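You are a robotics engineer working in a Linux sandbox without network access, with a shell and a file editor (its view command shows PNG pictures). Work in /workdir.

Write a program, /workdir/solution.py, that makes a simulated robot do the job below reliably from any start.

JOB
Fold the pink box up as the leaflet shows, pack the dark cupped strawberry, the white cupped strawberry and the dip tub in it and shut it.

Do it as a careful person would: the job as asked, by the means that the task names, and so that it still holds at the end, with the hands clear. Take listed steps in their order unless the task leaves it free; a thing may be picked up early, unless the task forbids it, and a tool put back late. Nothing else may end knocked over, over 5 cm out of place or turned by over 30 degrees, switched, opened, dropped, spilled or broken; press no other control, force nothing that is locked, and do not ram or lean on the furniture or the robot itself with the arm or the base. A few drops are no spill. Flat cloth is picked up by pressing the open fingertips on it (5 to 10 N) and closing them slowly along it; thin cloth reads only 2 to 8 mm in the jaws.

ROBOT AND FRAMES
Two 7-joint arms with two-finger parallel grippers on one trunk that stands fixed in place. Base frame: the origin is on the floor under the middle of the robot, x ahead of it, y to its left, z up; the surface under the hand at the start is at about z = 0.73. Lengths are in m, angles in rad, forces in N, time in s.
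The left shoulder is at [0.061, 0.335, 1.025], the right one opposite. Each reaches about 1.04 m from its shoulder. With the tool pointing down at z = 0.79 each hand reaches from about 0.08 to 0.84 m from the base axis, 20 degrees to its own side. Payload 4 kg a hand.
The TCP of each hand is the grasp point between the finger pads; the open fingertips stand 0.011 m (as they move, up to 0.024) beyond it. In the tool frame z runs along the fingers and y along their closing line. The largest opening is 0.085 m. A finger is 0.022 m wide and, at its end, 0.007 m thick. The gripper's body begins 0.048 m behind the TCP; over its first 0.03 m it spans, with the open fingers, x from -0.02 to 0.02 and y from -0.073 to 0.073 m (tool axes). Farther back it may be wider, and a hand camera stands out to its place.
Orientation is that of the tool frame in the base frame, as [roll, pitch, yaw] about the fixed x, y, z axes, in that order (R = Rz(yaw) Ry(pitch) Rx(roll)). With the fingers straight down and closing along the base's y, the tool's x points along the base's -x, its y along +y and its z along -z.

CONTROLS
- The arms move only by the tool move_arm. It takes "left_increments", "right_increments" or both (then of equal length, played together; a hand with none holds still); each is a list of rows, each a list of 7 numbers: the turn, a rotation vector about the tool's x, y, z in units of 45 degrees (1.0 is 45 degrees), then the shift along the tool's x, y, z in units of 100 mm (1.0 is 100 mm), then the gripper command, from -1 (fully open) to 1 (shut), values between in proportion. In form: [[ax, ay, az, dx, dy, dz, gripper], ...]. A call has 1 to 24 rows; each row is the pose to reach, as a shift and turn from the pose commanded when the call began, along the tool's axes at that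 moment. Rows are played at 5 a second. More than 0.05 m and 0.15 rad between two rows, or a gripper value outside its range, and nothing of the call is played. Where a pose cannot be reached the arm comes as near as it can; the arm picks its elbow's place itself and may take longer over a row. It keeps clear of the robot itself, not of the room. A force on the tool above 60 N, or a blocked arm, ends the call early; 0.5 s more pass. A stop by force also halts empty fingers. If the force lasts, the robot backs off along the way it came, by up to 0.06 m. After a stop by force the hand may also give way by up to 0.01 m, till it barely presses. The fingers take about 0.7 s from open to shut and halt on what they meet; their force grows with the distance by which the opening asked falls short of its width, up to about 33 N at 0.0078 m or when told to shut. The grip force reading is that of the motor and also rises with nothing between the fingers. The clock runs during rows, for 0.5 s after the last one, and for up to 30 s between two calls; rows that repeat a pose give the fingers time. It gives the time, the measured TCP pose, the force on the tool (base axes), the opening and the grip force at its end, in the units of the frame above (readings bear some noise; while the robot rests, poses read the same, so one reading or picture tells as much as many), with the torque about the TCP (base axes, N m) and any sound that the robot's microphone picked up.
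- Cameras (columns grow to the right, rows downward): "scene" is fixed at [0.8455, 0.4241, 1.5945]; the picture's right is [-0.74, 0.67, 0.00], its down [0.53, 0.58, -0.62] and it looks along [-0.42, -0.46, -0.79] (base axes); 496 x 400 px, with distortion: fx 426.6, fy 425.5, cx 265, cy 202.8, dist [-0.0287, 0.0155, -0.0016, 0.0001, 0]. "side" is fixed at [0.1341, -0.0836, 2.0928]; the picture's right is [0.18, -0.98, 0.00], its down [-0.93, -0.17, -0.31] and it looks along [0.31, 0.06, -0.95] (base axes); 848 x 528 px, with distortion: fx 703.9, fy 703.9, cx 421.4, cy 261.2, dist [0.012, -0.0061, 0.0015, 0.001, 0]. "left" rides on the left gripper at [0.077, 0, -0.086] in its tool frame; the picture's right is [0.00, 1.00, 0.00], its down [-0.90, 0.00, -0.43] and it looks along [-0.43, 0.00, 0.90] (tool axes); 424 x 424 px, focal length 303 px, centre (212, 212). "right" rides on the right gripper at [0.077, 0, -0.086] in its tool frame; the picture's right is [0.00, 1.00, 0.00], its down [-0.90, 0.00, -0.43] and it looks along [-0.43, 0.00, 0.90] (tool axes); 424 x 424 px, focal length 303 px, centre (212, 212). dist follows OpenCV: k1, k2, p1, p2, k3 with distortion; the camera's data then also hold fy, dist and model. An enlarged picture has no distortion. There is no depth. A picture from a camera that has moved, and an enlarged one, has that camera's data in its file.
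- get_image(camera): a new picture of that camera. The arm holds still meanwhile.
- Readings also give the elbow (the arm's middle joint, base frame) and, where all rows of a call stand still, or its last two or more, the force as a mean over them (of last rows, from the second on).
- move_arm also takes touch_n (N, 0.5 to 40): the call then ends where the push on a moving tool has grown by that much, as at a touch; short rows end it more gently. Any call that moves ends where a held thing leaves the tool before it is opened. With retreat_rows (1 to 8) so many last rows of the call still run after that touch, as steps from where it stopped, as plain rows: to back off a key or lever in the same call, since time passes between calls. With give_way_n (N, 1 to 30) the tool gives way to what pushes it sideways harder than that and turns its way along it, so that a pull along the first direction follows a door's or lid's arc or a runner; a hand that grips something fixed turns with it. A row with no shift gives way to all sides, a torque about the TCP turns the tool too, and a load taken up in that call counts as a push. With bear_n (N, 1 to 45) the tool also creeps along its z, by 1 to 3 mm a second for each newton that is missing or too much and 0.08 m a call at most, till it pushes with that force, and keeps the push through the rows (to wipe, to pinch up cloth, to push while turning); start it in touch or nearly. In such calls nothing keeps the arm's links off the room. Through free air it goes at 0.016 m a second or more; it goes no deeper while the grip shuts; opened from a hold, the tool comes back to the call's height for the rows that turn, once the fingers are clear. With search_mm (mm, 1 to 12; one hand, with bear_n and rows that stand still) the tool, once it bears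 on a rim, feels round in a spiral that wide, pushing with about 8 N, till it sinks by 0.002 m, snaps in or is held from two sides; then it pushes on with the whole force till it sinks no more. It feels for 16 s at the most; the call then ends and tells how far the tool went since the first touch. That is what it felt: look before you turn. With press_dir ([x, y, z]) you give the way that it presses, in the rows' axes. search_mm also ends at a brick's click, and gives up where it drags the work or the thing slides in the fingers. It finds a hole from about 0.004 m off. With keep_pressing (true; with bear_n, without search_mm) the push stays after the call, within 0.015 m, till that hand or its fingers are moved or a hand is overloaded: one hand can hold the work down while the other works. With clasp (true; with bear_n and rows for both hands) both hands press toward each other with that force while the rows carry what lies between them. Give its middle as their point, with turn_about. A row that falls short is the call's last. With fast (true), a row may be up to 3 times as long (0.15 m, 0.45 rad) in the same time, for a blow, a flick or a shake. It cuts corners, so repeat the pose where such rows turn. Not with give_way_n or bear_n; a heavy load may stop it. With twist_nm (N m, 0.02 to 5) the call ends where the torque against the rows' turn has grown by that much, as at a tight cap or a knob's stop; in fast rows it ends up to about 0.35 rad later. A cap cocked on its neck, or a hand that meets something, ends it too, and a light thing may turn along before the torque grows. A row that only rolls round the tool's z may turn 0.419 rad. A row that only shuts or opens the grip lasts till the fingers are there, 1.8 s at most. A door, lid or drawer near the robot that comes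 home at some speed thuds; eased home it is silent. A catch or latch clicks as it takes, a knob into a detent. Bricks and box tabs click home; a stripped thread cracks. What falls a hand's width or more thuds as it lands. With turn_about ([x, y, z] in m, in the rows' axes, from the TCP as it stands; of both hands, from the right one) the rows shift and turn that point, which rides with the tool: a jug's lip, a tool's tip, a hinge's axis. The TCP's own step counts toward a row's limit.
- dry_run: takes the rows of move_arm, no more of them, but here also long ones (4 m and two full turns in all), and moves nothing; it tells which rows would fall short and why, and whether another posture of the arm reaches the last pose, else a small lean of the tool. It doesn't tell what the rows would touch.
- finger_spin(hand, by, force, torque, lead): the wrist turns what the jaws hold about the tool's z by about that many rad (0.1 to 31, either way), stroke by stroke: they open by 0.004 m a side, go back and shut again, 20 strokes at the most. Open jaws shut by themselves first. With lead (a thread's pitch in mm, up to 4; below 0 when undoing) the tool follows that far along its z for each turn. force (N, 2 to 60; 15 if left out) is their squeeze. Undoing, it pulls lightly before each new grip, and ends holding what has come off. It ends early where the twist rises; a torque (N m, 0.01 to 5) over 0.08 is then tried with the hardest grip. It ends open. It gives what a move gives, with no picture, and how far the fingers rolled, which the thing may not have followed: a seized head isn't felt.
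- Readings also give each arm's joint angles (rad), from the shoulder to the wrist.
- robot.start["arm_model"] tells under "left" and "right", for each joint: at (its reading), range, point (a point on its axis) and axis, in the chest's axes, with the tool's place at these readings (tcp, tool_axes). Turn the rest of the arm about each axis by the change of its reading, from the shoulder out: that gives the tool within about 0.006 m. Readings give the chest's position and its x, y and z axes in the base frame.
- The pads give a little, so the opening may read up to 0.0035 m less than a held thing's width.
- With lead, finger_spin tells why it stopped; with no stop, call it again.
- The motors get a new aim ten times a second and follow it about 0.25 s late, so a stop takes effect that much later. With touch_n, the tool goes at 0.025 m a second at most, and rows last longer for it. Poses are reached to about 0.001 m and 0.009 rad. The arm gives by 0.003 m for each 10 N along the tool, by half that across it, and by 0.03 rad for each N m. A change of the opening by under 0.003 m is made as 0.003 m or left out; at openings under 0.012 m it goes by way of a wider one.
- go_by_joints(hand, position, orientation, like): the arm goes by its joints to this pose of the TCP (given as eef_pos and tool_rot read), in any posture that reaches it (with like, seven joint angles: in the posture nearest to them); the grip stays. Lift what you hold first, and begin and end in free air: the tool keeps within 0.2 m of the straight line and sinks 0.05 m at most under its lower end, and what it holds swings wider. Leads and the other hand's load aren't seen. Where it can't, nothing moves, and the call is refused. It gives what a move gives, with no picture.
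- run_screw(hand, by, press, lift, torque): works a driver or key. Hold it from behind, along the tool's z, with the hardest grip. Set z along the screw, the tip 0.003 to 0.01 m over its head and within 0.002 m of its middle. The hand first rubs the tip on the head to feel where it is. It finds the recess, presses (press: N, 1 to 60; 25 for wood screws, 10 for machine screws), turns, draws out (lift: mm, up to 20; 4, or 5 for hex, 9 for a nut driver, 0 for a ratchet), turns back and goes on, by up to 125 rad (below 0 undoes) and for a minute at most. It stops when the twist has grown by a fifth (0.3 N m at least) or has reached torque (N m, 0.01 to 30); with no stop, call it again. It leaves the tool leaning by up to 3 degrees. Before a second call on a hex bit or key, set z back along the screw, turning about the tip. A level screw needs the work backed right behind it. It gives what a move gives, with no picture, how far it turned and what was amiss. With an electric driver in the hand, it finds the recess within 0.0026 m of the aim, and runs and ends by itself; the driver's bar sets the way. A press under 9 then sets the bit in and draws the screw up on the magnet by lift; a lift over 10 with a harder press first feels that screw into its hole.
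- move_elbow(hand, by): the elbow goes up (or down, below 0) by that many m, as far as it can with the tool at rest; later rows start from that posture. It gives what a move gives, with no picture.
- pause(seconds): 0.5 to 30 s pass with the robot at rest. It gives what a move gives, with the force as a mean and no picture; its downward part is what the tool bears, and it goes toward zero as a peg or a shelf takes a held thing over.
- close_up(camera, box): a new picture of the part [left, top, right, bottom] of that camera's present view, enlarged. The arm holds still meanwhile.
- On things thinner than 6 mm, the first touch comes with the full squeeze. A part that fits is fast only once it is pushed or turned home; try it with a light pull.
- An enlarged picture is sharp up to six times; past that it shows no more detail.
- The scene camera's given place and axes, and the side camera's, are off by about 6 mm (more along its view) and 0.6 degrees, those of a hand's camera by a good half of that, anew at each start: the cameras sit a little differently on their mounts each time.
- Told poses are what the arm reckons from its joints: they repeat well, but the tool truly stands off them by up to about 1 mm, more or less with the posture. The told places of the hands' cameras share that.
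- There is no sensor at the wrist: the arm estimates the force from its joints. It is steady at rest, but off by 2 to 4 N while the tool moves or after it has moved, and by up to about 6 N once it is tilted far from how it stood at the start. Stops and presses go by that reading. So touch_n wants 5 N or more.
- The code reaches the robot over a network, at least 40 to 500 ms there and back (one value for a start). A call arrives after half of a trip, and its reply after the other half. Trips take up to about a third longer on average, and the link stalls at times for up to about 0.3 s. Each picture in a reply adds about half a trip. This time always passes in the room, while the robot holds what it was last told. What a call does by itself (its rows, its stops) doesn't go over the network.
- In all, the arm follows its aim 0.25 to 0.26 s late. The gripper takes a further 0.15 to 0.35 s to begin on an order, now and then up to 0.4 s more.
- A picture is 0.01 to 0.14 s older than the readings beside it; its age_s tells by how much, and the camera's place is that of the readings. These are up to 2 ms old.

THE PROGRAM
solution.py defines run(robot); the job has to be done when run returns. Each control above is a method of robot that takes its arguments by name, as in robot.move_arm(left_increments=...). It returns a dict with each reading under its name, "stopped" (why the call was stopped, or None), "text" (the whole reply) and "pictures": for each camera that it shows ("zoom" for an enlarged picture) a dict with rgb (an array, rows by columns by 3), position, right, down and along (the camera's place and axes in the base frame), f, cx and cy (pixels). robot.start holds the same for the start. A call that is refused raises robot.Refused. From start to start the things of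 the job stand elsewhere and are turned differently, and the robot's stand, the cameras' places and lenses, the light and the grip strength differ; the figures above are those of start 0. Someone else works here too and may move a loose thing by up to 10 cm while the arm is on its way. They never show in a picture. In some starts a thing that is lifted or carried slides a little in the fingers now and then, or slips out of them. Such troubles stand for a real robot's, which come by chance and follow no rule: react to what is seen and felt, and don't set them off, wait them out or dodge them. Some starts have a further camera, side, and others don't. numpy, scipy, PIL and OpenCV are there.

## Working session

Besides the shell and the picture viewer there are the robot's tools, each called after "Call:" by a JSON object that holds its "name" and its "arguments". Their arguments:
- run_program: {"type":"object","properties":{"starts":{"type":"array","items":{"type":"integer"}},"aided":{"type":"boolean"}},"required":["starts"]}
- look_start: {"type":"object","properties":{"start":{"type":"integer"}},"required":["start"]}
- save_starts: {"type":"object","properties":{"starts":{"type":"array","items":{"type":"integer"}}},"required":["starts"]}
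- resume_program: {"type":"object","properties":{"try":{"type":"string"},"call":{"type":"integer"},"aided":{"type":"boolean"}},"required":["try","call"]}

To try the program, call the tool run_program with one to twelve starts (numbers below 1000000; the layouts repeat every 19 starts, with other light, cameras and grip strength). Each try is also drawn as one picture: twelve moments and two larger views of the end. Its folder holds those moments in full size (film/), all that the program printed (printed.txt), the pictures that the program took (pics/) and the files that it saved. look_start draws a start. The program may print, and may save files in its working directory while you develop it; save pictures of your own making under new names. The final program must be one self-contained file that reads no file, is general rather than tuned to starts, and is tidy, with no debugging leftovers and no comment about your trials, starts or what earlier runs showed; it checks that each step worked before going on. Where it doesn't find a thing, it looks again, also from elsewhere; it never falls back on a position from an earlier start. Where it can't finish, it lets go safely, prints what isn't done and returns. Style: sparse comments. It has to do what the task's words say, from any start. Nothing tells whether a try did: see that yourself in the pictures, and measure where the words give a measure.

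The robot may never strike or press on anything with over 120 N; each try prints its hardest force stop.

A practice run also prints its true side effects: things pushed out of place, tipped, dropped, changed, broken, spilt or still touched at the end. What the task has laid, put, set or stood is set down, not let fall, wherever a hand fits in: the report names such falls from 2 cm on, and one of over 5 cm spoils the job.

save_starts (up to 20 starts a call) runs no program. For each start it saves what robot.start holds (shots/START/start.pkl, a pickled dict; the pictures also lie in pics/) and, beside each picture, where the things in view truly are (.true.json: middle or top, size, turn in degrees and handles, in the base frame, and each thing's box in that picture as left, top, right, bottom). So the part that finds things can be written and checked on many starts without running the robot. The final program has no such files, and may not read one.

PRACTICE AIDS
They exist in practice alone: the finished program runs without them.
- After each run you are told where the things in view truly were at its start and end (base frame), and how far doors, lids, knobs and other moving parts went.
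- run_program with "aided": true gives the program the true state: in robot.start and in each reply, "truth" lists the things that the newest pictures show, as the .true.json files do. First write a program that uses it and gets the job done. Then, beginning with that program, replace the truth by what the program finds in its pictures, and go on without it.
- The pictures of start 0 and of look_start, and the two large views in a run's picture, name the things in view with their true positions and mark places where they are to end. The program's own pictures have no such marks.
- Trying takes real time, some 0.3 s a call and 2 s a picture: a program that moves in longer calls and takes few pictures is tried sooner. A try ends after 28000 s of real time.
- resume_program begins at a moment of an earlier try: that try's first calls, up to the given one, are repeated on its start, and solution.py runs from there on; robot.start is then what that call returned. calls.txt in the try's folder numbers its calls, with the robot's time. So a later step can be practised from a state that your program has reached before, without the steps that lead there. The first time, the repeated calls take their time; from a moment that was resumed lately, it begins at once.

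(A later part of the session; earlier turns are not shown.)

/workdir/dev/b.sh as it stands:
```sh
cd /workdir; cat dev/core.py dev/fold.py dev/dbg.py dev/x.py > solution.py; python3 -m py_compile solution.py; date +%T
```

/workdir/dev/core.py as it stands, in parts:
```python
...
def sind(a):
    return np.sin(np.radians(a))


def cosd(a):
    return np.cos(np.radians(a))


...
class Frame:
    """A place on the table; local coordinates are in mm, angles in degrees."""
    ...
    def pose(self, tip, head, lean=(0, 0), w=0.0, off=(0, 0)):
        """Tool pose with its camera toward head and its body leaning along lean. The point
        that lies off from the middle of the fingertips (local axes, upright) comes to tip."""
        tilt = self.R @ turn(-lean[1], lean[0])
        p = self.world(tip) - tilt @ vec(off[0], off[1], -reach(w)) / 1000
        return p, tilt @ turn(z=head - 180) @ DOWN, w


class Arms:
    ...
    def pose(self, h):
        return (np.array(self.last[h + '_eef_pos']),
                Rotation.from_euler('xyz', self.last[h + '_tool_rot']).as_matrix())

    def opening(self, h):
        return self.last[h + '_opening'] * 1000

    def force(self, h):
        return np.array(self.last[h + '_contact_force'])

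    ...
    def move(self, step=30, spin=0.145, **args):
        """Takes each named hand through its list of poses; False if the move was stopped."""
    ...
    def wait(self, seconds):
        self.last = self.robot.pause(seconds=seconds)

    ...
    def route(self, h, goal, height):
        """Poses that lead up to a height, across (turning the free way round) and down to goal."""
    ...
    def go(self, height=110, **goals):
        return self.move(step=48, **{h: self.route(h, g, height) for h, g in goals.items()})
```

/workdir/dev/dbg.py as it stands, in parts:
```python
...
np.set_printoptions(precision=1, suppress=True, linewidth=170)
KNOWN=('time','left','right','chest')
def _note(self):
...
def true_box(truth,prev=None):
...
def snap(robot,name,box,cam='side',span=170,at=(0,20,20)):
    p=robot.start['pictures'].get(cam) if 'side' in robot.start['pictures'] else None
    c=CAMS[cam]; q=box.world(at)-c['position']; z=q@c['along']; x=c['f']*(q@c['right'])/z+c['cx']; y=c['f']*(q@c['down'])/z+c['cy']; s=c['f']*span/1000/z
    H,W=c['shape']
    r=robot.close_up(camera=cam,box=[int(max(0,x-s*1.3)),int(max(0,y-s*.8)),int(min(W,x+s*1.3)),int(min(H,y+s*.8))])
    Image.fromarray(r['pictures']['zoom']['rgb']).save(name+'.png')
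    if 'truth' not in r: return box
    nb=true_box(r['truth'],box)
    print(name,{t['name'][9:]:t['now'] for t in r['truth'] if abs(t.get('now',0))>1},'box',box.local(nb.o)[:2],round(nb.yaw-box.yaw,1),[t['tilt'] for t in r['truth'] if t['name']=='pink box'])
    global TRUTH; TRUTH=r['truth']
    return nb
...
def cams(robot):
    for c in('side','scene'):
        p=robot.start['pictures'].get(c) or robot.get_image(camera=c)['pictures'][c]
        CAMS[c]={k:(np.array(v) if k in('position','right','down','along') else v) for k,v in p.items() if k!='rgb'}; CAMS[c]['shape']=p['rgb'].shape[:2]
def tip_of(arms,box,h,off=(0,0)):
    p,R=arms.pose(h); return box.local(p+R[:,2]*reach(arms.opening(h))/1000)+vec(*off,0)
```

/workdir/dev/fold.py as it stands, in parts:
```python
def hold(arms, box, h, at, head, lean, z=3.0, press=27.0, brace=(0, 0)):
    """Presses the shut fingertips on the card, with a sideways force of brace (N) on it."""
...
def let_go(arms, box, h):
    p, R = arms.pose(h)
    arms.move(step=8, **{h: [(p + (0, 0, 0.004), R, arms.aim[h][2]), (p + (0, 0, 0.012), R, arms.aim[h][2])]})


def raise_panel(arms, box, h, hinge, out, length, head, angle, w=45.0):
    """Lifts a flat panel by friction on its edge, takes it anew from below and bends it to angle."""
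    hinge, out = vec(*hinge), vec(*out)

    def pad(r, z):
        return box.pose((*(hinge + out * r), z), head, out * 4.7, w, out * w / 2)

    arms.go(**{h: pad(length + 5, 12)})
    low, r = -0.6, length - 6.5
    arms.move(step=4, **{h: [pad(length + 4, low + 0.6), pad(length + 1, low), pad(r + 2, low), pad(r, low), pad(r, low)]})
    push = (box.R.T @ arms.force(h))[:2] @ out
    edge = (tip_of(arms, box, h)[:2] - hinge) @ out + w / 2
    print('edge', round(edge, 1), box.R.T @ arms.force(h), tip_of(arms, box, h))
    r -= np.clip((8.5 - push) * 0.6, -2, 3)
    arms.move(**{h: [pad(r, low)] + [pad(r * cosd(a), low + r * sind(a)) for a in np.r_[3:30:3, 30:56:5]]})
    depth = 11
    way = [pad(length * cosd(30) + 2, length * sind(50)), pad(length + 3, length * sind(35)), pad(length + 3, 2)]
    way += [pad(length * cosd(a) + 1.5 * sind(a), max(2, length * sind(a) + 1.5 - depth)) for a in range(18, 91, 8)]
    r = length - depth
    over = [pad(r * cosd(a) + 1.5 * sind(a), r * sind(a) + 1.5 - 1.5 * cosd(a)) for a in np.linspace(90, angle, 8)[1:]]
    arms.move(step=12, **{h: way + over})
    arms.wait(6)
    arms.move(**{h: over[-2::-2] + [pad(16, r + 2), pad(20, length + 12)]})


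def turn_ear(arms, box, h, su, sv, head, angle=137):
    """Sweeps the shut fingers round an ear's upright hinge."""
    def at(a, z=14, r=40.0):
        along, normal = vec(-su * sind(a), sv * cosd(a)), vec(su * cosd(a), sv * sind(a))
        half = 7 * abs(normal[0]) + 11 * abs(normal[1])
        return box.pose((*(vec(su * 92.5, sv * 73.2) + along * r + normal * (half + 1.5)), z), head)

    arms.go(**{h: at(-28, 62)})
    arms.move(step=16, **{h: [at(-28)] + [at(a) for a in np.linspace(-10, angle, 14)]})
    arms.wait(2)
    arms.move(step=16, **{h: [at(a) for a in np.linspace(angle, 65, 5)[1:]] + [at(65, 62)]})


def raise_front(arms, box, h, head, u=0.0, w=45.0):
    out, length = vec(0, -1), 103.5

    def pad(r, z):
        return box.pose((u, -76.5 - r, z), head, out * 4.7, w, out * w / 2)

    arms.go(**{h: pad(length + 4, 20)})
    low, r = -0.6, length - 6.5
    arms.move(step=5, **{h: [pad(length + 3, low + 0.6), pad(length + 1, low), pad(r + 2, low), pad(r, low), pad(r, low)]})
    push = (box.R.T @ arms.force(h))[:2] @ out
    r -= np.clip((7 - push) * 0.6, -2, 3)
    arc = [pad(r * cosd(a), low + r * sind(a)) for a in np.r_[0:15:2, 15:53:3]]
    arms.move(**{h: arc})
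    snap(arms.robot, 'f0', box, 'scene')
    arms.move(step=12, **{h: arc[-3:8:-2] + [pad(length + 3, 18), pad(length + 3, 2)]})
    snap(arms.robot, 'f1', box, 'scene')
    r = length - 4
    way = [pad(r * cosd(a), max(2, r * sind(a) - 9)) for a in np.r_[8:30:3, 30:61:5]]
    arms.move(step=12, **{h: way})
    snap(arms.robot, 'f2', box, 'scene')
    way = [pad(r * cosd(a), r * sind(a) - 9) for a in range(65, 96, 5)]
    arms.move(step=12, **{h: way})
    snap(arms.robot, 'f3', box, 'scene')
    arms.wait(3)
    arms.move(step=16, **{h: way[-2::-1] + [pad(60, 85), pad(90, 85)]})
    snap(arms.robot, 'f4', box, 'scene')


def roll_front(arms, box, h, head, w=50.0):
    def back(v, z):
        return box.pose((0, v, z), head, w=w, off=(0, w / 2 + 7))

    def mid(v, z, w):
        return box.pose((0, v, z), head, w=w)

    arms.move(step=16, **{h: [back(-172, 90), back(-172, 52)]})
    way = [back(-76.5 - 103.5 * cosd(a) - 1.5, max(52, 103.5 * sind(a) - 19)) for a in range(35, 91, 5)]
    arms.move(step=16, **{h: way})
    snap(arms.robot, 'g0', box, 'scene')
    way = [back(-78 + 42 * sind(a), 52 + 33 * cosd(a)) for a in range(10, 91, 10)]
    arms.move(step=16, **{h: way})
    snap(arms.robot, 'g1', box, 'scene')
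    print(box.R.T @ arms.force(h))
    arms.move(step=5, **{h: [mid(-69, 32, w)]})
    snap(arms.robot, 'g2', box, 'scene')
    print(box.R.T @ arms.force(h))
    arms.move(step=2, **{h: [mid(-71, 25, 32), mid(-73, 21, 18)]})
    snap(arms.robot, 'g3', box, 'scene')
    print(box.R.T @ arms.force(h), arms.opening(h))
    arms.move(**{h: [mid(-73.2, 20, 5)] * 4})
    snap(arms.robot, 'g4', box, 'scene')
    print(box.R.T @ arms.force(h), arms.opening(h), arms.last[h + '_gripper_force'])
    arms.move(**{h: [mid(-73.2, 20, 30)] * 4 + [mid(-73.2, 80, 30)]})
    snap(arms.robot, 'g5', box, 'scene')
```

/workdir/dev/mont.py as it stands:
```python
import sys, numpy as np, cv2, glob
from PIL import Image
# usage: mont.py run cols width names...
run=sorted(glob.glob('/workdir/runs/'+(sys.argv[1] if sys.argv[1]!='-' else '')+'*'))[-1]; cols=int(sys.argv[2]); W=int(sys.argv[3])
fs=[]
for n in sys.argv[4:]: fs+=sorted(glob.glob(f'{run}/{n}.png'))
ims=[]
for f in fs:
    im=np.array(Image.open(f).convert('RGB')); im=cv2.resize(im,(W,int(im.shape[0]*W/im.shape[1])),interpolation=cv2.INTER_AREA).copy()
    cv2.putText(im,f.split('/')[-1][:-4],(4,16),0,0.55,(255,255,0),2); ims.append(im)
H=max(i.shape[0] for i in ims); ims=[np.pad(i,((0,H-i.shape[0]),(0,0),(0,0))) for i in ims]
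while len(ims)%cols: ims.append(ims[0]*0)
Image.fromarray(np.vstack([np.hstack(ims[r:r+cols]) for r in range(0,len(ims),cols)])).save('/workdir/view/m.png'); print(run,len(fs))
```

Call:
{"name": "resume_program", "arguments": {"try": "017_start0", "call": 49, "aided": true}}

```text
start 0: the program ran to its end; ended at 173 s after 28 calls; force stops 0; side effects: berry box is still touched; berry box inner is still touched; picture: runs/018_start0/film.png
truly, at the start (base frame, m): pink box middle [0.491, 0.044, 0.731], turned 12.0 degrees; dark cupped strawberry middle [0.613, -0.218, 0.752], turned 55.0 degrees; pink box inside top [0.491, 0.045, 0.733], turned 12.0 degrees; white cupped strawberry middle [0.573, -0.275, 0.752], turned 55.0 degrees; dip tub middle [0.533, -0.333, 0.749], turned -35.0 degrees; pink box back wall middle [0.47, 0.143, 0.731], turned to -0.0 degrees (shut 90.0, open 0.0); pink box left back ear middle [0.357, 0.118, 0.731], turned to 0.0 degrees (shut 90.0, open 0.0); pink box left side middle [0.377, 0.02, 0.731], turned to -0.0 degrees (shut 90.0, open 0.0); pink box lid middle [0.45, 0.237, 0.731], turned to 0.0 degrees (shut 90.0, open 0.0); pink box right back ear middle [0.584, 0.166, 0.731], turned to 0.0 degrees (shut 90.0, open 0.0); pink box left lid wing middle [0.346, 0.218, 0.731], turned to 0.0 degrees (shut 90.0, open 0.0); pink box right side middle [0.605, 0.068, 0.731], turned to 0.0 degrees (shut 90.0, open 0.0); pink box front wall middle [0.512, -0.055, 0.731], turned to -0.0 degrees (shut 90.0, open 0.0); order tray middle [0.573, -0.276, 0.735], turned -35.0 degrees; pink box left front ear middle [0.399, -0.08, 0.731], turned to -0.0 degrees (shut 90.0, open 0.0); pink box right lid wing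 middle [0.553, 0.262, 0.731], turned to 0.0 degrees (shut 90.0, open 0.0)
truly, at the end (base frame, m): pink box middle [0.491, 0.045, 0.731], turned 12.0 degrees; dark cupped strawberry middle [0.613, -0.218, 0.752], turned 55.0 degrees; pink box inside top [0.49, 0.047, 0.733], turned 12.0 degrees; white cupped strawberry middle [0.573, -0.275, 0.752], turned 55.0 degrees; dip tub middle [0.533, -0.333, 0.749], turned -35.0 degrees; pink box inner wall middle [0.504, -0.018, 0.802], turned to 3.8 degrees (shut 90.0, open 0.0); pink box wall top middle [0.508, -0.037, 0.782], turned to 52.5 degrees (shut 90.0, open 0.0); pink box back wall middle [0.47, 0.145, 0.732], turned to 0.1 degrees (shut 90.0, open 0.0); pink box front wall middle [0.508, -0.034, 0.756], turned to 78.5 degrees (shut 90.0, open 0.0); pink box right back ear middle [0.543, 0.139, 0.761], turned to 74.7 degrees (shut 90.0, open 0.0); pink box left back ear middle [0.406, 0.11, 0.761], turned to 75.3 degrees (shut 90.0, open 0.0); pink box right front ear middle [0.572, -0.014, 0.761], turned to 86.7 degrees (shut 90.0, open 0.0); pink box left front ear middle [0.44, -0.042, 0.761], turned to 86.8 degrees (shut 90.0, open 0.0); pink box right side middle [0.585, 0.065, 0.756], turned to 79.0 degrees (shut 90.0, open 0.0); pink box left side middle [0.397, 0.026, 0.756], turned to 79.2 degrees (shut 90.0, open 0.0); pink box lid middle [0.45, 0.238, 0.732], turned to -0.1 degrees (shut 90.0, open 0.0)
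truly, parts that move: pink box back wall turns from 90 (shut) to 0 (open) degrees: -0 at the start, -0 to 0.3 on the way, 0.1 at the end; pink box left back ear turns from 90 (shut) to 0 (open) degrees: 0 at the start, -3.4 to 135.8 on the way, 75.3 at the end; pink box left side turns from 90 (shut) to 0 (open) degrees: -0 at the start, -0 to 136.2 on the way, 79.2 at the end; pink box lid turns from 90 (shut) to 0 (open) degrees: 0 at the start, -0.2 to 0 on the way, -0.1 at the end; pink box right back ear turns from 90 (shut) to 0 (open) degrees: 0 at the start, -2.3 to 135.5 on the way, 74.7 at the end; pink box left lid wing turns from 90 (shut) to 0 (open) degrees: 0 at the start, 0 to 0 on the way, 0 at the end; pink box right side turns from 90 (shut) to 0 (open) degrees: 0 at the start, 0 to 135.5 on the way, 79 at the end; pink box front wall turns from 90 (shut) to 0 (open) degrees: -0 at the start, -0 to 95.7 on the way, 78.5 at the end
t front ear': 76.5, 'left front ear': 75.0, 'left side': 78.1, 'right side': 76.1} box [ 0.2 -0.1] -0.3 [0]
f1 {'wall top': 1.6, 'front wall': 3.9, 'left back ear': 75.4, 'right back ear': 74.8, 'left side': 78.1, 'right side': 76.1, 'right front ear': 76.5, 'left front ear': 75.0} box [ 0.2 -0.1] -0.3 [0]
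f2 {'inner wall': 9.7, 'wall top': 12.2, 'left back ear': 75.4, 'right back ear': 74.8, 'front wall': 49.1, 'right front ear': 76.5, 'left front ear': 76.3, 'left side': 77.0, 'right side': 76.1} box [ 0.2 -0.1] -0.3 [0]
f3 {'inner wall': 6.8, 'wall top': 9.1, 'left back ear': 75.4, 'right back ear': 74.8, 'front wall': 89.6, 'right side': 73.9, 'left side': 74.2, 'right front ear': 90.4, 'left front ear': 90.4} box [ 0.2 -0.1] -0.3 [0]
f4 {'inner wall': 1.4, 'wall top': 2.8, 'left back ear': 75.4, 'right back ear': 74.8, 'front wall': 48.4, 'right side': 73.9, 'left side': 74.2, 'right front ear': 76.5, 'left front ear': 75.0} box [ 0.2 -0.1] -0.3 [0]
g0 {'inner wall': 3.6, 'wall top': 5.5, 'right back ear': 74.8, 'left back ear': 75.4, 'front wall': 89.7, 'right front ear': 90.0, 'right side': 73.2, 'left side': 73.0, 'left front ear': 90.0} box [ 0.2 -0.1] -0.3 [0]
g1 {'inner wall': 13.3, 'wall top': 47.3, 'front wall': 95.7, 'left back ear': 75.4, 'right back ear': 74.8, 'right front ear': 115.5, 'left front ear': 115.6, 'right side': 74.3, 'left side': 74.2} box [ 0.2 -0.1] -0.3 [0]
[-0.6  3.2  8.8]
g2 {'wall top': 48.9, 'inner wall': 10.7, 'front wall': 95.3, 'right front ear': 114.4, 'left front ear': 114.3, 'left back ear': 75.4, 'right back ear': 74.8, 'right side': 74.6, 'left side': 74.7} box [ 0.2 -0.1] -0.3 [0]
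[-0.2  2.1  7.2]
g3 {'wall top': 64.6, 'inner wall': 13.7, 'front wall': 82.6, 'right front ear': 101.4, 'left front ear': 101.0, 'left back ear': 75.4, 'right back ear': 74.8, 'right side': 77.7, 'left side': 77.9} box [ 0.2 -0.1] -0.3 [0]
[-2.8  3.6 14.9] 44.5
g4 {'wall top': 66.5, 'inner wall': 13.6, 'front wall': 81.2, 'right front ear': 100.2, 'left front ear': 99.8, 'left back ear': 75.4, 'right back ear': 74.8, 'right side': 78.1, 'left side': 78.3} box [ 0.4 -0.1] -0.3 [0]
[-3.5  2.4 15.3] 44.5 15.4
   >> 172.5 stopped in row 6 (right hand): the held thing left the tool; the commanded pose is now the measured one
g5 {'inner wall': 3.8, 'wall top': 52.5, 'front wall': 77.9, 'right back ear': 74.7, 'left back ear': 75.3, 'right front ear': 86.6, 'left front ear': 86.7, 'right side': 79.0, 'left side': 79.2} box [0. 2.] -0.2 [0]
```

```bash
cd /workdir && python3 dev/mont.py - 3 500 f3 g0 g1 g2 g4 g5; head -3 runs/018_start0/printed.txt; cat runs/018_start0/calls.txt | tail -30 | tr '\n' ';'
```

```text
/workdir/runs/018_start0 6
f0 {'inner wall': 13.8, 'wall top': 15.6, 'left back ear': 75.4, 'right back ear': 74.8, 'front wall': 34.9, 'right front ear': 76.5, 'left front ear': 75.0, 'left side': 78.1, 'right side': 76.1} box [ 0.2 -0.1] -0.3 [0]
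f1 {'wall top': 1.6, 'front wall': 3.9, 'left back ear': 75.4, 'right back ear': 74.8, 'left side': 78.1, 'right side': 76.1, 'right front ear': 76.5, 'left front ear': 75.0} box [ 0.2 -0.1] -0.3 [0]
f2 {'inner wall': 9.7, 'wall top': 12.2, 'left back ear': 75.4, 'right back ear': 74.8, 'front wall': 49.1, 'right front ear': 76.5, 'left front ear': 76.3, 'left side': 77.0, 'right side': 76.1} box [ 0.2 -0.1] -0.3 [0]
48 118.4 s pause;49 120.3 s move_arm;50 120.4 s get_image;51 120.5 s get_image;52 124.1 s move_arm;53 126.7 s move_arm;54 131.5 s move_arm;55 131.6 s close_up;56 134.0 s move_arm;57 134.1 s close_up;58 137.8 s move_arm;59 137.9 s close_up;60 140.0 s move_arm;61 140.1 s close_up;62 143.8 s pause;63 146.3 s move_arm;64 146.4 s close_up;65 148.6 s move_arm;66 151.5 s move_arm;67 151.7 s close_up;68 154.3 s move_arm;69 154.3 s close_up;70 156.0 s move_arm;71 156.2 s close_up;72 158.4 s move_arm;73 158.5 s close_up;74 164.8 s move_arm;75 164.9 s close_up;76 172.5 s move_arm;77 172.6 s close_up;
```

View /workdir/view/m.png

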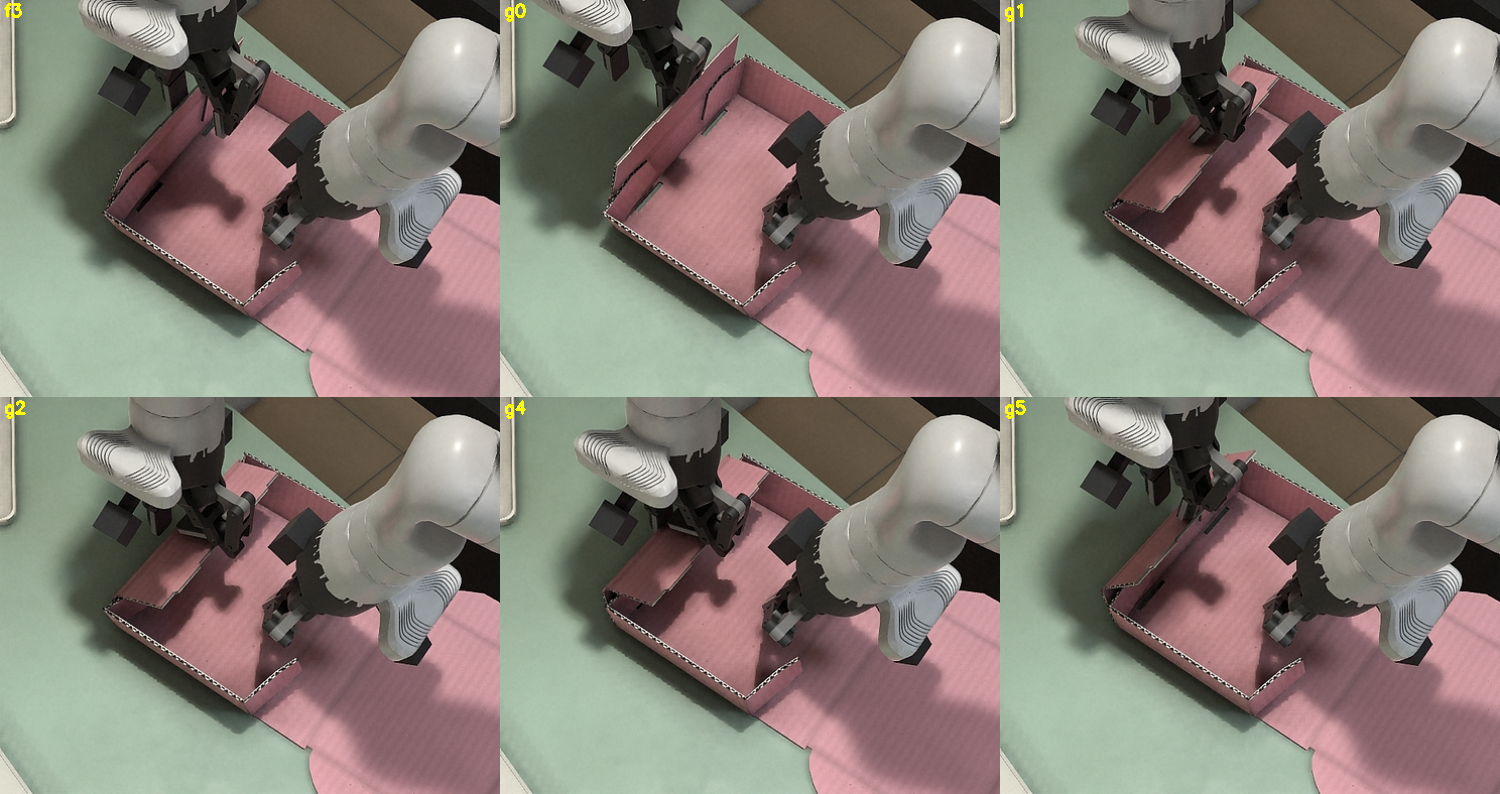

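```bash
cd /workdir
python3 - <<'E'
s=open('dev/fold.py').read()
s=s[:s.index('def roll_front')]
s+='''def roll_front(arms, box, h, head, w=50.0):
    def back(v, z, w=0.0):
        return box.pose((0, v, z), head, w=w, off=(0, w / 2 + 7))

    def mid(v, z, w):
        return box.pose((0, v, z), head, w=w)

    def show(n):
        snap(arms.robot, n, box, 'scene')
        print(box.R.T @ arms.force(h), tip_of(arms, box, h), round(arms.opening(h), 1), arms.last[h + '_gripper_force'])

    arms.move(step=16, **{h: [back(-172, 90), back(-172, 52)]})
    way = [back(-76.5 - 103.5 * cosd(a) - 1.5, max(52, 103.5 * sind(a) - 19)) for a in range(35, 91, 5)]
    way += [back(-78 + 45 * sind(a), 52 + 33 * cosd(a)) for a in range(10, 61, 10)]
    arms.move(step=16, **{h: way})
    show('g0')
    arms.move(step=16, **{h: [back(-34, 60), back(-33, 52)]})
    show('g1')
    arms.move(step=16, **{h: [back(-33, 48), back(-33, 44)]})
    show('g2')
    arms.move(step=16, **{h: [back(-34, 40), back(-35, 34)]})
    show('g3')
    arms.move(step=16, **{h: [back(-38, 29), back(-41, 24)]})
    show('g4')
    arms.move(step=16, **{h: [back(-46, 19), back(-51, 16)]})
    show('g5')
    arms.move(step=16, **{h: [back(-56, 15), back(-60, 14)]})
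    show('g6')
'''
open('dev/fold.py','w').write(s)
s=open('dev/dbg.py').read()
s=s.replace("""{t['name'][9:]:t['now'] for t in r['truth'] if abs(t.get('now',0))>1}""","""' '.join(f"{''.join(w[0] for w in t['name'][9:].split())}={t['now']:.0f}" for t in sorted(r['truth'],key=lambda t:t['name']) if abs(t.get('now',0))>1.5)""")
open('dev/dbg.py','w').write(s)
E
cat > dev/x.py <<'E'

def run(robot):
    cams(robot)
    arms=Arms(robot); box=Frame(0.4912,0.0432,11.8)
    roll_front(arms,box,'right',360)
E
sh dev/b.sh
```

```text
00:22:11
```

Call:
{"name": "resume_program", "arguments": {"try": "018_start0", "call": 63, "aided": true}}

```text
start 0: the program ran to its end; ended at 160 s after 17 calls; force stops 2, the hardest at 71 N; side effects: berry box is still touched; berry box inner is still touched; picture: runs/019_start0/film.png
truly, at the start (base frame, m): pink box middle [0.491, 0.044, 0.731], turned 12.0 degrees; dark cupped strawberry middle [0.613, -0.218, 0.752], turned 55.0 degrees; pink box inside top [0.491, 0.045, 0.733], turned 12.0 degrees; white cupped strawberry middle [0.573, -0.275, 0.752], turned 55.0 degrees; dip tub middle [0.533, -0.333, 0.749], turned -35.0 degrees; pink box back wall middle [0.47, 0.143, 0.731], turned to -0.0 degrees (shut 90.0, open 0.0); pink box left back ear middle [0.357, 0.118, 0.731], turned to 0.0 degrees (shut 90.0, open 0.0); pink box left side middle [0.377, 0.02, 0.731], turned to -0.0 degrees (shut 90.0, open 0.0); pink box lid middle [0.45, 0.237, 0.731], turned to 0.0 degrees (shut 90.0, open 0.0); pink box right back ear middle [0.584, 0.166, 0.731], turned to 0.0 degrees (shut 90.0, open 0.0); pink box left lid wing middle [0.346, 0.218, 0.731], turned to 0.0 degrees (shut 90.0, open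 0.0); pink box right side middle [0.605, 0.068, 0.731], turned to 0.0 degrees (shut 90.0, open 0.0); pink box front wall middle [0.512, -0.055, 0.731], turned to -0.0 degrees (shut 90.0, open 0.0); order tray middle [0.573, -0.276, 0.735], turned -35.0 degrees; pink box left front ear middle [0.399, -0.08, 0.731], turned to -0.0 degrees (shut 90.0, open 0.0); pink box right lid wing middle [0.553, 0.262, 0.731], turned to 0.0 degrees (shut 90.0, open 0.0)
truly, at the end (base frame, m): pink box middle [0.493, 0.045, 0.731], turned 12.0 degrees; dark cupped strawberry middle [0.613, -0.218, 0.752], turned 55.0 degrees; pink box inside top [0.493, 0.047, 0.733], turned 12.0 degrees; white cupped strawberry middle [0.573, -0.275, 0.752], turned 55.0 degrees; dip tub middle [0.533, -0.333, 0.749], turned -35.0 degrees; pink box inner wall middle [0.501, 0.007, 0.788], turned to 9.1 degrees (shut 90.0, open 0.0); pink box wall top middle [0.507, -0.019, 0.781], turned to 58.5 degrees (shut 90.0, open 0.0); pink box back wall middle [0.472, 0.144, 0.731], turned to 0.0 degrees (shut 90.0, open 0.0); pink box front wall middle [0.508, -0.026, 0.756], turned to 98.5 degrees (shut 90.0, open 0.0); pink box right back ear middle [0.547, 0.139, 0.762], turned to 74.7 degrees (shut 90.0, open 0.0); pink box left back ear middle [0.406, 0.109, 0.762], turned to 75.3 degrees (shut 90.0, open 0.0); pink box right front ear middle [0.58, 0.009, 0.761], turned to 132.3 degrees (shut 90.0, open 0.0); pink box left front ear middle [0.429, -0.023, 0.761], turned to 132.6 degrees (shut 90.0, open 0.0); pink box right side middle [0.589, 0.066, 0.755], turned to 74.5 degrees (shut 90.0, open 0.0); pink box left side middle [0.397, 0.025, 0.755], turned to 74.2 degrees (shut 90.0, open 0.0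); pink box lid middle [0.452, 0.238, 0.732], turned to -0.0 degrees (shut 90.0, open 0.0)
truly, parts that move: pink box back wall turns from 90 (shut) to 0 (open) degrees: -0 at the start, -0 to 0.3 on the way, 0 at the end; pink box left back ear turns from 90 (shut) to 0 (open) degrees: 0 at the start, 0 to 75.4 on the way, 75.3 at the end; pink box left side turns from 90 (shut) to 0 (open) degrees: -0 at the start, -0 to 78.1 on the way, 74.2 at the end; pink box lid turns from 90 (shut) to 0 (open) degrees: 0 at the start, -0.2 to 0 on the way, -0 at the end; pink box right back ear turns from 90 (shut) to 0 (open) degrees: 0 at the start, 0 to 74.8 on the way, 74.7 at the end; pink box left lid wing turns from 90 (shut) to 0 (open) degrees: 0 at the start, 0 to 0 on the way, 0 at the end; pink box right side turns from 90 (shut) to 0 (open) degrees: 0 at the start, 0 to 76.1 on the way, 74.5 at the end; pink box front wall turns from 90 (shut) to 0 (open) degrees: -0 at the start, -0 to 101.9 on the way, 98.5 at the end
g0 fw=100 iw=13 lbe=75 lfe=129 ls=71 rbe=75 rfe=132 rs=72 wt=32 box [ 0.2 -0.1] -0.1 [0]
[ 0.7 -2.8  3.6] [  0.  -48.   70.2] 0.0 26.6
g1 fw=102 iw=12 lbe=75 lfe=134 ls=70 rbe=75 rfe=137 rs=70 wt=49 box [ 0.2 -0.1] -0.1 [0]
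[-5.1 -4.5 12.4] [  0.1 -40.5  60.1] 0.0 26.2
g2 fw=102 iw=13 lbe=75 lfe=137 ls=71 rbe=75 rfe=137 rs=71 wt=51 box [ 0.2 -0.1] -0.1 [0]
[-7.7 -5.5 22.7] [  0.  -39.9  58.8] 0.0 26.2
g3 fw=102 iw=13 lbe=75 lfe=141 ls=73 rbe=75 rfe=142 rs=73 wt=54 box [0.2 0.1] -0.1 [0]
[-11.7  -3.7  37.4] [ -0.  -39.2  56.7] 0.0 22.8
g4 fw=102 iw=13 lbe=75 lfe=143 ls=74 rbe=75 rfe=143 rs=74 wt=56 box [0.4 0.2] -0.1 [0]
[-15.   -0.9  49.9] [  0.3 -39.1  55.8] 0.0 22.9
   >> 158.6 stops so far: 1, the hardest at 63 N
   >> 158.6 stopped in row 2 (right hand): the force on the tool passed its limit at 63 N (the readings are from after the stop); the commanded pose is now the measured one
g5 fw=100 iw=10 lbe=75 lfe=136 ls=74 rbe=75 rfe=136 rs=74 wt=58 box [1.5 1.5] 0.1 [0]
[-2.5 -2.5  5. ] [  1.9 -39.9  58.3] 0.0 26.6
   >> 160.4 stops so far: 2, the hardest at 71 N
   >> 160.4 stopped in row 5 (right hand): the force on the tool passed its limit at 71 N (the readings are from after the stop); the commanded pose is now the measured one
g6 fw=98 iw=9 lbe=75 lfe=133 ls=74 rbe=75 rfe=132 rs=74 wt=58 box [2.3 1.3] 0.2 [0]
[-2.5 -2.2  8.1] [  3.3 -39.9  59. ] 0.0 26.7
```

```bash
cd /workdir
python3 - <<'E'
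s=open('dev/fold.py').read()
s=s.replace("""    arms.wait(6)
""","""    arms.wait(5)
    print('bent', box.R.T @ arms.force(h), tip_of(arms, box, h))
    snap(arms.robot, 'over%d' % arms.last['time'], box)
""")
s=s.replace("def at(a, z=14, r=40.0)","def at(a, z=8, r=40.0)").replace("angle=137):","angle=150):")
s=s.replace("np.linspace(angle, 65, 5)[1:]] + [at(65, 62)]","np.linspace(angle, 72, 5)[1:]] + [at(72, 62)]")
s=s.replace("""    arms.move(**{h: over[-2::-2] + [pad(16, r + 2), pad(20, length + 12)]})""","""    arms.move(**{h: over[-2::-2] + [pad(10, r + 2), pad(14, length + 12)]})""")
open('dev/fold.py','w').write(s)
E
cat > dev/x.py <<'E'

def run(robot):
    cams(robot)
    arms=Arms(robot); box=true_box(robot.start['truth'])
    arms.move(step=48, left=arms.route('left', box.pose((-100,120,150),90), 250))
    hold(arms,box,'right',(15,-40),270,(0,-25))
    raise_panel(arms,box,'left',(-91.5,35),(-1,0),49.3,90,164)
    arms.go(left=box.pose((0,120,110),90,w=45))
    let_go(arms,box,'right')
    hold(arms,box,'right',(-15,-40),270,(0,-25))
    raise_panel(arms,box,'left',(91.5,35),(1,0),49.3,90,174)
    snap(robot,'a',box)
    turn_ear(arms,box,'left',1,1,90)
    turn_ear(arms,box,'left',-1,1,90)
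    snap(robot,'b',box)
    arms.go(left=box.pose((0,140,110),90))
    let_go(arms,box,'right')
    arms.go(right=box.pose((0,-150,110),270))
    hold(arms,box,'left',(0,32),90,(0,25))
    turn_ear(arms,box,'right',1,-1,270)
    turn_ear(arms,box,'right',-1,-1,270)
    snap(robot,'c',box)
    snap(robot,'d',box,'scene')
E
sh dev/b.sh
```

```text
00:24:34
```

Call:
{"name": "resume_program", "arguments": {"try": "002_start0", "call": 1, "aided": true}}

```text
start 0: the program ran to its end; ended at 120 s after 52 calls; force stops 2, the hardest at 90 N; side effects: berry box is still touched; picture: runs/020_start0/film.png
truly, at the start (base frame, m): pink box middle [0.491, 0.044, 0.731], turned 12.0 degrees; dark cupped strawberry middle [0.613, -0.218, 0.752], turned 55.0 degrees; pink box inside top [0.491, 0.045, 0.733], turned 12.0 degrees; white cupped strawberry middle [0.573, -0.275, 0.752], turned 55.0 degrees; dip tub middle [0.533, -0.333, 0.749], turned -35.0 degrees; pink box back wall middle [0.47, 0.143, 0.731], turned to -0.0 degrees (shut 90.0, open 0.0); pink box left back ear middle [0.357, 0.118, 0.731], turned to 0.0 degrees (shut 90.0, open 0.0); pink box left side middle [0.377, 0.02, 0.731], turned to -0.0 degrees (shut 90.0, open 0.0); pink box lid middle [0.45, 0.237, 0.731], turned to 0.0 degrees (shut 90.0, open 0.0); pink box right back ear middle [0.584, 0.166, 0.731], turned to 0.0 degrees (shut 90.0, open 0.0); pink box left lid wing middle [0.346, 0.218, 0.731], turned to 0.0 degrees (shut 90.0, open 0.0); pink box right side middle [0.605, 0.068, 0.731], turned to 0.0 degrees (shut 90.0, open 0.0); pink box front wall middle [0.512, -0.055, 0.731], turned to -0.0 degrees (shut 90.0, open 0.0); order tray middle [0.573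, -0.276, 0.735], turned -35.0 degrees; pink box left front ear middle [0.399, -0.08, 0.731], turned to -0.0 degrees (shut 90.0, open 0.0); pink box right lid wing middle [0.553, 0.262, 0.731], turned to 0.0 degrees (shut 90.0, open 0.0)
truly, at the end (base frame, m): pink box middle [0.537, 0.021, 0.731], turned 12.0 degrees; dark cupped strawberry middle [0.613, -0.218, 0.752], turned 55.0 degrees; pink box inside top [0.537, 0.023, 0.733], turned 12.0 degrees; white cupped strawberry middle [0.573, -0.275, 0.752], turned 55.0 degrees; dip tub middle [0.533, -0.333, 0.749], turned -35.0 degrees; pink box back wall middle [0.515, 0.12, 0.731], turned to 0.4 degrees (shut 90.0, open 0.0); pink box left back ear middle [0.416, 0.095, 0.755], turned to -22.6 degrees (shut 90.0, open 0.0); pink box left side middle [0.447, 0.001, 0.756], turned to 88.9 degrees (shut 90.0, open 0.0); pink box left front ear middle [0.459, -0.099, 0.756], turned to -20.7 degrees (shut 90.0, open 0.0); pink box lid middle [0.494, 0.214, 0.732], turned to -0.4 degrees (shut 90.0, open 0.0); pink box right back ear middle [0.612, 0.14, 0.756], turned to -17.7 degrees (shut 90.0, open 0.0); pink box left lid wing middle [0.391, 0.194, 0.732], turned to 0.0 degrees (shut 90.0, open 0.0); pink box front wall middle [0.559, -0.078, 0.732], turned to 0.0 degrees (shut 90.0, open 0.0); pink box right side middle [0.625, 0.041, 0.756], turned to 92.7 degrees (shut 90.0, open 0.0); pink box wall top middle [0.565, -0.105, 0.732], turned to -0.0 degrees (shut 90.0, open 0.0); pink box inner wall middle [0.571, -0.132, 0.732], turned to -0.0 degrees (shut 90.0, open 0.0)
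truly, parts that move: pink box back wall turns from 90 (shut) to 0 (open) degrees: -0 at the start, -0 to 0.5 on the way, 0.4 at the end; pink box left back ear turns from 90 (shut) to 0 (open) degrees: 0 at the start, -55.3 to 0 on the way, -22.6 at the end; pink box left side turns from 90 (shut) to 0 (open) degrees: -0 at the start, -0 to 153.8 on the way, 88.9 at the end; pink box lid turns from 90 (shut) to 0 (open) degrees: 0 at the start, -0.4 to 0 on the way, -0.4 at the end; pink box right back ear turns from 90 (shut) to 0 (open) degrees: 0 at the start, -71.3 to 0.1 on the way, -17.7 at the end; pink box left lid wing turns from 90 (shut) to 0 (open) degrees: 0 at the start, 0 to 0 on the way, 0 at the end; pink box right side turns from 90 (shut) to 0 (open) degrees: 0 at the start, 0 to 158.7 on the way, 92.7 at the end; pink box front wall turns from 90 (shut) to 0 (open) degrees: -0 at the start, -0 to 0.2 on the way, 0 at the end
hold [ 0.   0.7 41.3] [ 15.8 -40.7   6.5]
edge 47.7 [-6.9 -0.2 -0.2] [-116.7   35.5    1.9]
bent [-3.4  0.1  8.3] [-33.3  34.   20.9]
over34 lbe=-55 lfe=-55 ls=154 box [ 0.6 -0.1] -0.2 [0]
hold [-1.4  1.1 41.7] [-14.5 -40.2   6.4]
edge 48.0 [ 7.7 -1.6 -0.4] [117.   35.3   2.5]
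bent [4.7 1.4 9.8] [35.2 34.3 16.1]
over64 lbe=-27 lfe=-27 ls=89 rbe=-71 rfe=-71 rs=159 box [0. 0.] 0.0 [0]
a lbe=-27 lfe=-27 ls=89 rbe=-38 rfe=-38 rs=92 box [ 0.2 -0. ] 0.0 [0]
   >> 81.3 stops so far: 1, the hardest at 90 N
   >> 81.3 stopped in row 5 (left hand): the force on the tool passed its limit at 90 N (the readings are from after the stop); the commanded pose is now the measured one
   >> 85.4 stops so far: 2, the hardest at 90 N
   >> 85.4 stopped in row 5 (left hand): the force on the tool passed its limit at 71 N (the readings are from after the stop); the commanded pose is now the measured one
b lbe=-23 lfe=-21 ls=78 rfe=-38 rs=92 box [ 40.2 -31.5] 0.4 [0]
   >> 88.2 stops so far: 2, the hardest at 90 N
   >> 89.9 stops so far: 2, the hardest at 90 N
   >> 92.2 stops so far: 2, the hardest at 90 N
   >> 94.2 stops so far: 2, the hardest at 90 N
   >> 96.2 stops so far: 2, the hardest at 90 N
   >> 97.2 stops so far: 2, the hardest at 90 N
hold [-2.2  0.1 48.4] [-1.6 31.8  6.7]
   >> 98.7 stops so far: 2, the hardest at 90 N
   >> 103.0 stops so far: 2, the hardest at 90 N
   >> 108.5 stops so far: 2, the hardest at 90 N
   >> 110.5 stops so far: 2, the hardest at 90 N
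   >> 114.6 stops so far: 2, the hardest at 90 N
   >> 119.6 stops so far: 2, the hardest at 90 N
c lbe=-23 lfe=-21 ls=89 rbe=-18 rs=93 box [ 40.5 -31.7] 0.6 [0]
d lbe=-23 lfe=-21 ls=89 rbe=-18 rs=93 box [ 40.5 -31.7] 0.6 [0]
```

```bash
cd /workdir
python3 - <<'E'
s=open('dev/fold.py').read()
s=s.replace("def at(a, z=8, r=40.0)","def at(a, z=12, r=40.0)").replace("angle=150):","angle=158):")
s=s.replace("""    arms.go(**{h: at(-28, 62)})
    arms.move(step=16, **{h: [at(-28)] + [at(a) for a in np.linspace(-10, angle, 14)]})
""","""    arms.go(**{h: at(-64, 60)})
    assert arms.move(touch_n=10, **{h: [at(-64)]})
    arms.move(step=16, **{h: [at(a) for a in np.linspace(-48, angle, 17)]})
""")
s=s.replace("arms.wait(2)","arms.wait(3)").replace("np.linspace(angle, 72, 5)[1:]] + [at(72, 62)]","np.linspace(angle, 75, 5)[1:]] + [at(75, 62)]")
open('dev/fold.py','w').write(s)
s=open('dev/dbg.py').read()
s=s.replace("KNOWN=('time',","KNOWN=('stops so far','time',")
open('dev/dbg.py','w').write(s)
E
cat > dev/x.py <<'E'

def run(robot):
    cams(robot)
    arms=Arms(robot); box=Frame(0.4912,0.044,12)
    arms.aim['right']=(*arms.pose('right'),0)
    turn_ear(arms,box,'left',1,1,90)
    turn_ear(arms,box,'left',-1,1,90)
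    snap(robot,'b',box)
    arms.go(left=box.pose((0,140,110),90))
    let_go(arms,box,'right')
    arms.go(right=box.pose((0,-150,110),270))
    hold(arms,box,'left',(0,32),90,(0,25))
    turn_ear(arms,box,'right',1,-1,270)
    turn_ear(arms,box,'right',-1,-1,270)
    snap(robot,'c',box)
    snap(robot,'d',box,'scene')
    raise_front(arms,box,'right',360)
E
sh dev/b.sh; sed -n 26,36p runs/020_start0/calls.txt | tr '\n' ';'
```

```text
00:28:24
26 64.8 s close_up;27 66.7 s move_arm;28 66.8 s close_up;29 69.0 s move_arm;30 73.2 s move_arm;31 75.7 s pause;32 77.9 s move_arm;33 79.9 s move_arm;34 81.3 s move_arm;35 83.9 s pause;36 85.4 s move_arm;
```

Call:
{"name": "resume_program", "arguments": {"try": "020_start0", "call": 28, "aided": true}}

```text
start 0: the program crashed; ended at 110 s after 21 calls; force stops 0; side effects: berry box is still touched; berry box right front ear is still touched; picture: runs/021_start0/film.png
truly, at the start (base frame, m): pink box middle [0.491, 0.044, 0.731], turned 12.0 degrees; dark cupped strawberry middle [0.613, -0.218, 0.752], turned 55.0 degrees; pink box inside top [0.491, 0.045, 0.733], turned 12.0 degrees; white cupped strawberry middle [0.573, -0.275, 0.752], turned 55.0 degrees; dip tub middle [0.533, -0.333, 0.749], turned -35.0 degrees; pink box back wall middle [0.47, 0.143, 0.731], turned to -0.0 degrees (shut 90.0, open 0.0); pink box left back ear middle [0.357, 0.118, 0.731], turned to 0.0 degrees (shut 90.0, open 0.0); pink box left side middle [0.377, 0.02, 0.731], turned to -0.0 degrees (shut 90.0, open 0.0); pink box lid middle [0.45, 0.237, 0.731], turned to 0.0 degrees (shut 90.0, open 0.0); pink box right back ear middle [0.584, 0.166, 0.731], turned to 0.0 degrees (shut 90.0, open 0.0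); pink box left lid wing middle [0.346, 0.218, 0.731], turned to 0.0 degrees (shut 90.0, open 0.0); pink box right side middle [0.605, 0.068, 0.731], turned to 0.0 degrees (shut 90.0, open 0.0); pink box front wall middle [0.512, -0.055, 0.731], turned to -0.0 degrees (shut 90.0, open 0.0); order tray middle [0.573, -0.276, 0.735], turned -35.0 degrees; pink box left front ear middle [0.399, -0.08, 0.731], turned to -0.0 degrees (shut 90.0, open 0.0); pink box right lid wing middle [0.553, 0.262, 0.731], turned to 0.0 degrees (shut 90.0, open 0.0)
truly, at the end (base frame, m): pink box middle [0.489, 0.043, 0.731], turned 12.0 degrees; dark cupped strawberry middle [0.613, -0.218, 0.752], turned 55.0 degrees; pink box inside top [0.489, 0.044, 0.733], turned 12.0 degrees; white cupped strawberry middle [0.573, -0.275, 0.752], turned 55.0 degrees; dip tub middle [0.533, -0.333, 0.749], turned -35.0 degrees; pink box right front ear middle [0.619, -0.029, 0.753], turned to -36.8 degrees (shut 90.0, open 0.0); pink box back wall middle [0.469, 0.142, 0.731], turned to 0.0 degrees (shut 90.0, open 0.0); pink box right back ear middle [0.541, 0.127, 0.759], turned to 92.2 degrees (shut 90.0, open 0.0); pink box left back ear middle [0.408, 0.1, 0.76], turned to 91.5 degrees (shut 90.0, open 0.0); pink box right side middle [0.582, 0.062, 0.756], turned to 82.3 degrees (shut 90.0, open 0.0); pink box left side middle [0.396, 0.024, 0.756], turned to 82.0 degrees (shut 90.0, open 0.0); pink box front wall middle [0.51, -0.057, 0.732], turned to 0.1 degrees (shut 90.0, open 0.0); pink box wall top middle [0.515, -0.084, 0.732], turned to -0.0 degrees (shut 90.0, open 0.0); pink box inner wall middle [0.521, -0.111, 0.732], turned to -0.0 degrees (shut 90.0, open 0.0); pink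 box lid middle [0.45, 0.236, 0.731], turned to -0.0 degrees (shut 90.0, open 0.0); pink box left front ear middle [0.404, -0.076, 0.754], turned to -26.7 degrees (shut 90.0, open 0.0)
truly, parts that move: pink box back wall turns from 90 (shut) to 0 (open) degrees: -0 at the start, -0 to 0.3 on the way, 0 at the end; pink box left back ear turns from 90 (shut) to 0 (open) degrees: 0 at the start, -55.3 to 160.8 on the way, 91.5 at the end; pink box left side turns from 90 (shut) to 0 (open) degrees: -0 at the start, -0 to 153.8 on the way, 82 at the end; pink box lid turns from 90 (shut) to 0 (open) degrees: 0 at the start, -0.1 to 0 on the way, -0 at the end; pink box right back ear turns from 90 (shut) to 0 (open) degrees: 0 at the start, -71.3 to 161.8 on the way, 92.2 at the end; pink box left lid wing turns from 90 (shut) to 0 (open) degrees: 0 at the start, 0 to 0 on the way, 0 at the end; pink box right side turns from 90 (shut) to 0 (open) degrees: 0 at the start, 0 to 158.7 on the way, 82.3 at the end; pink box front wall turns from 90 (shut) to 0 (open) degrees: -0 at the start, -0 to 0.1 on the way, 0.1 at the end
b lbe=92 lfe=-27 ls=82 rbe=92 rfe=-38 rs=83 box [-0.  0.] 0.0 [0]
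hold [-1.1 -0.6 51.9] [ 0.2 31.5  6.5]
   >> 109.9 stopped in row 2 (right hand): the force on the tool changed by as much as was asked; the commanded pose now lies on the row's line, as far along as the tool got
Traceback (most recent call last):
  File "solution.py", line 296, in run
    turn_ear(arms,box,'right',1,-1,270)
    ~~~~~~~~^^^^^^^^^^^^^^^^^^^^^^^^^^^
  File "solution.py", line 180, in turn_ear
    assert arms.move(touch_n=10, **{h: [at(-64)]})
           ~~~~~~~~~^^^^^^^^^^^^^^^^^^^^^^^^^^^^^^
AssertionError
```

```bash
cd /workdir && python3 - <<'E'
s=open('dev/fold.py').read()
s=s.replace("def at(a, z=12, r=40.0)","def at(a, z=10, r=40.0)")
s=s.replace("normal * (half + 1.5)), z), head)","normal * (half + 1.5)), z), head, normal * 15)")
s=s.replace("at(-64, 60)","at(-75, 60)").replace("[at(-64)]","[at(-75)]").replace("np.linspace(-48, angle, 17)","np.linspace(-55, angle, 18)")
s=s.replace("""    arms.wait(3)
    arms.move(step=16, **{h: [at(a) for a in np.linspace(angle, 75""","""    arms.wait(3)
    snap(arms.robot, 'ear%d' % arms.last['time'], box)
    arms.move(step=16, **{h: [at(a) for a in np.linspace(angle, 75""")
open('dev/fold.py','w').write(s)
E
sh dev/b.sh
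```

```text
00:32:15
```

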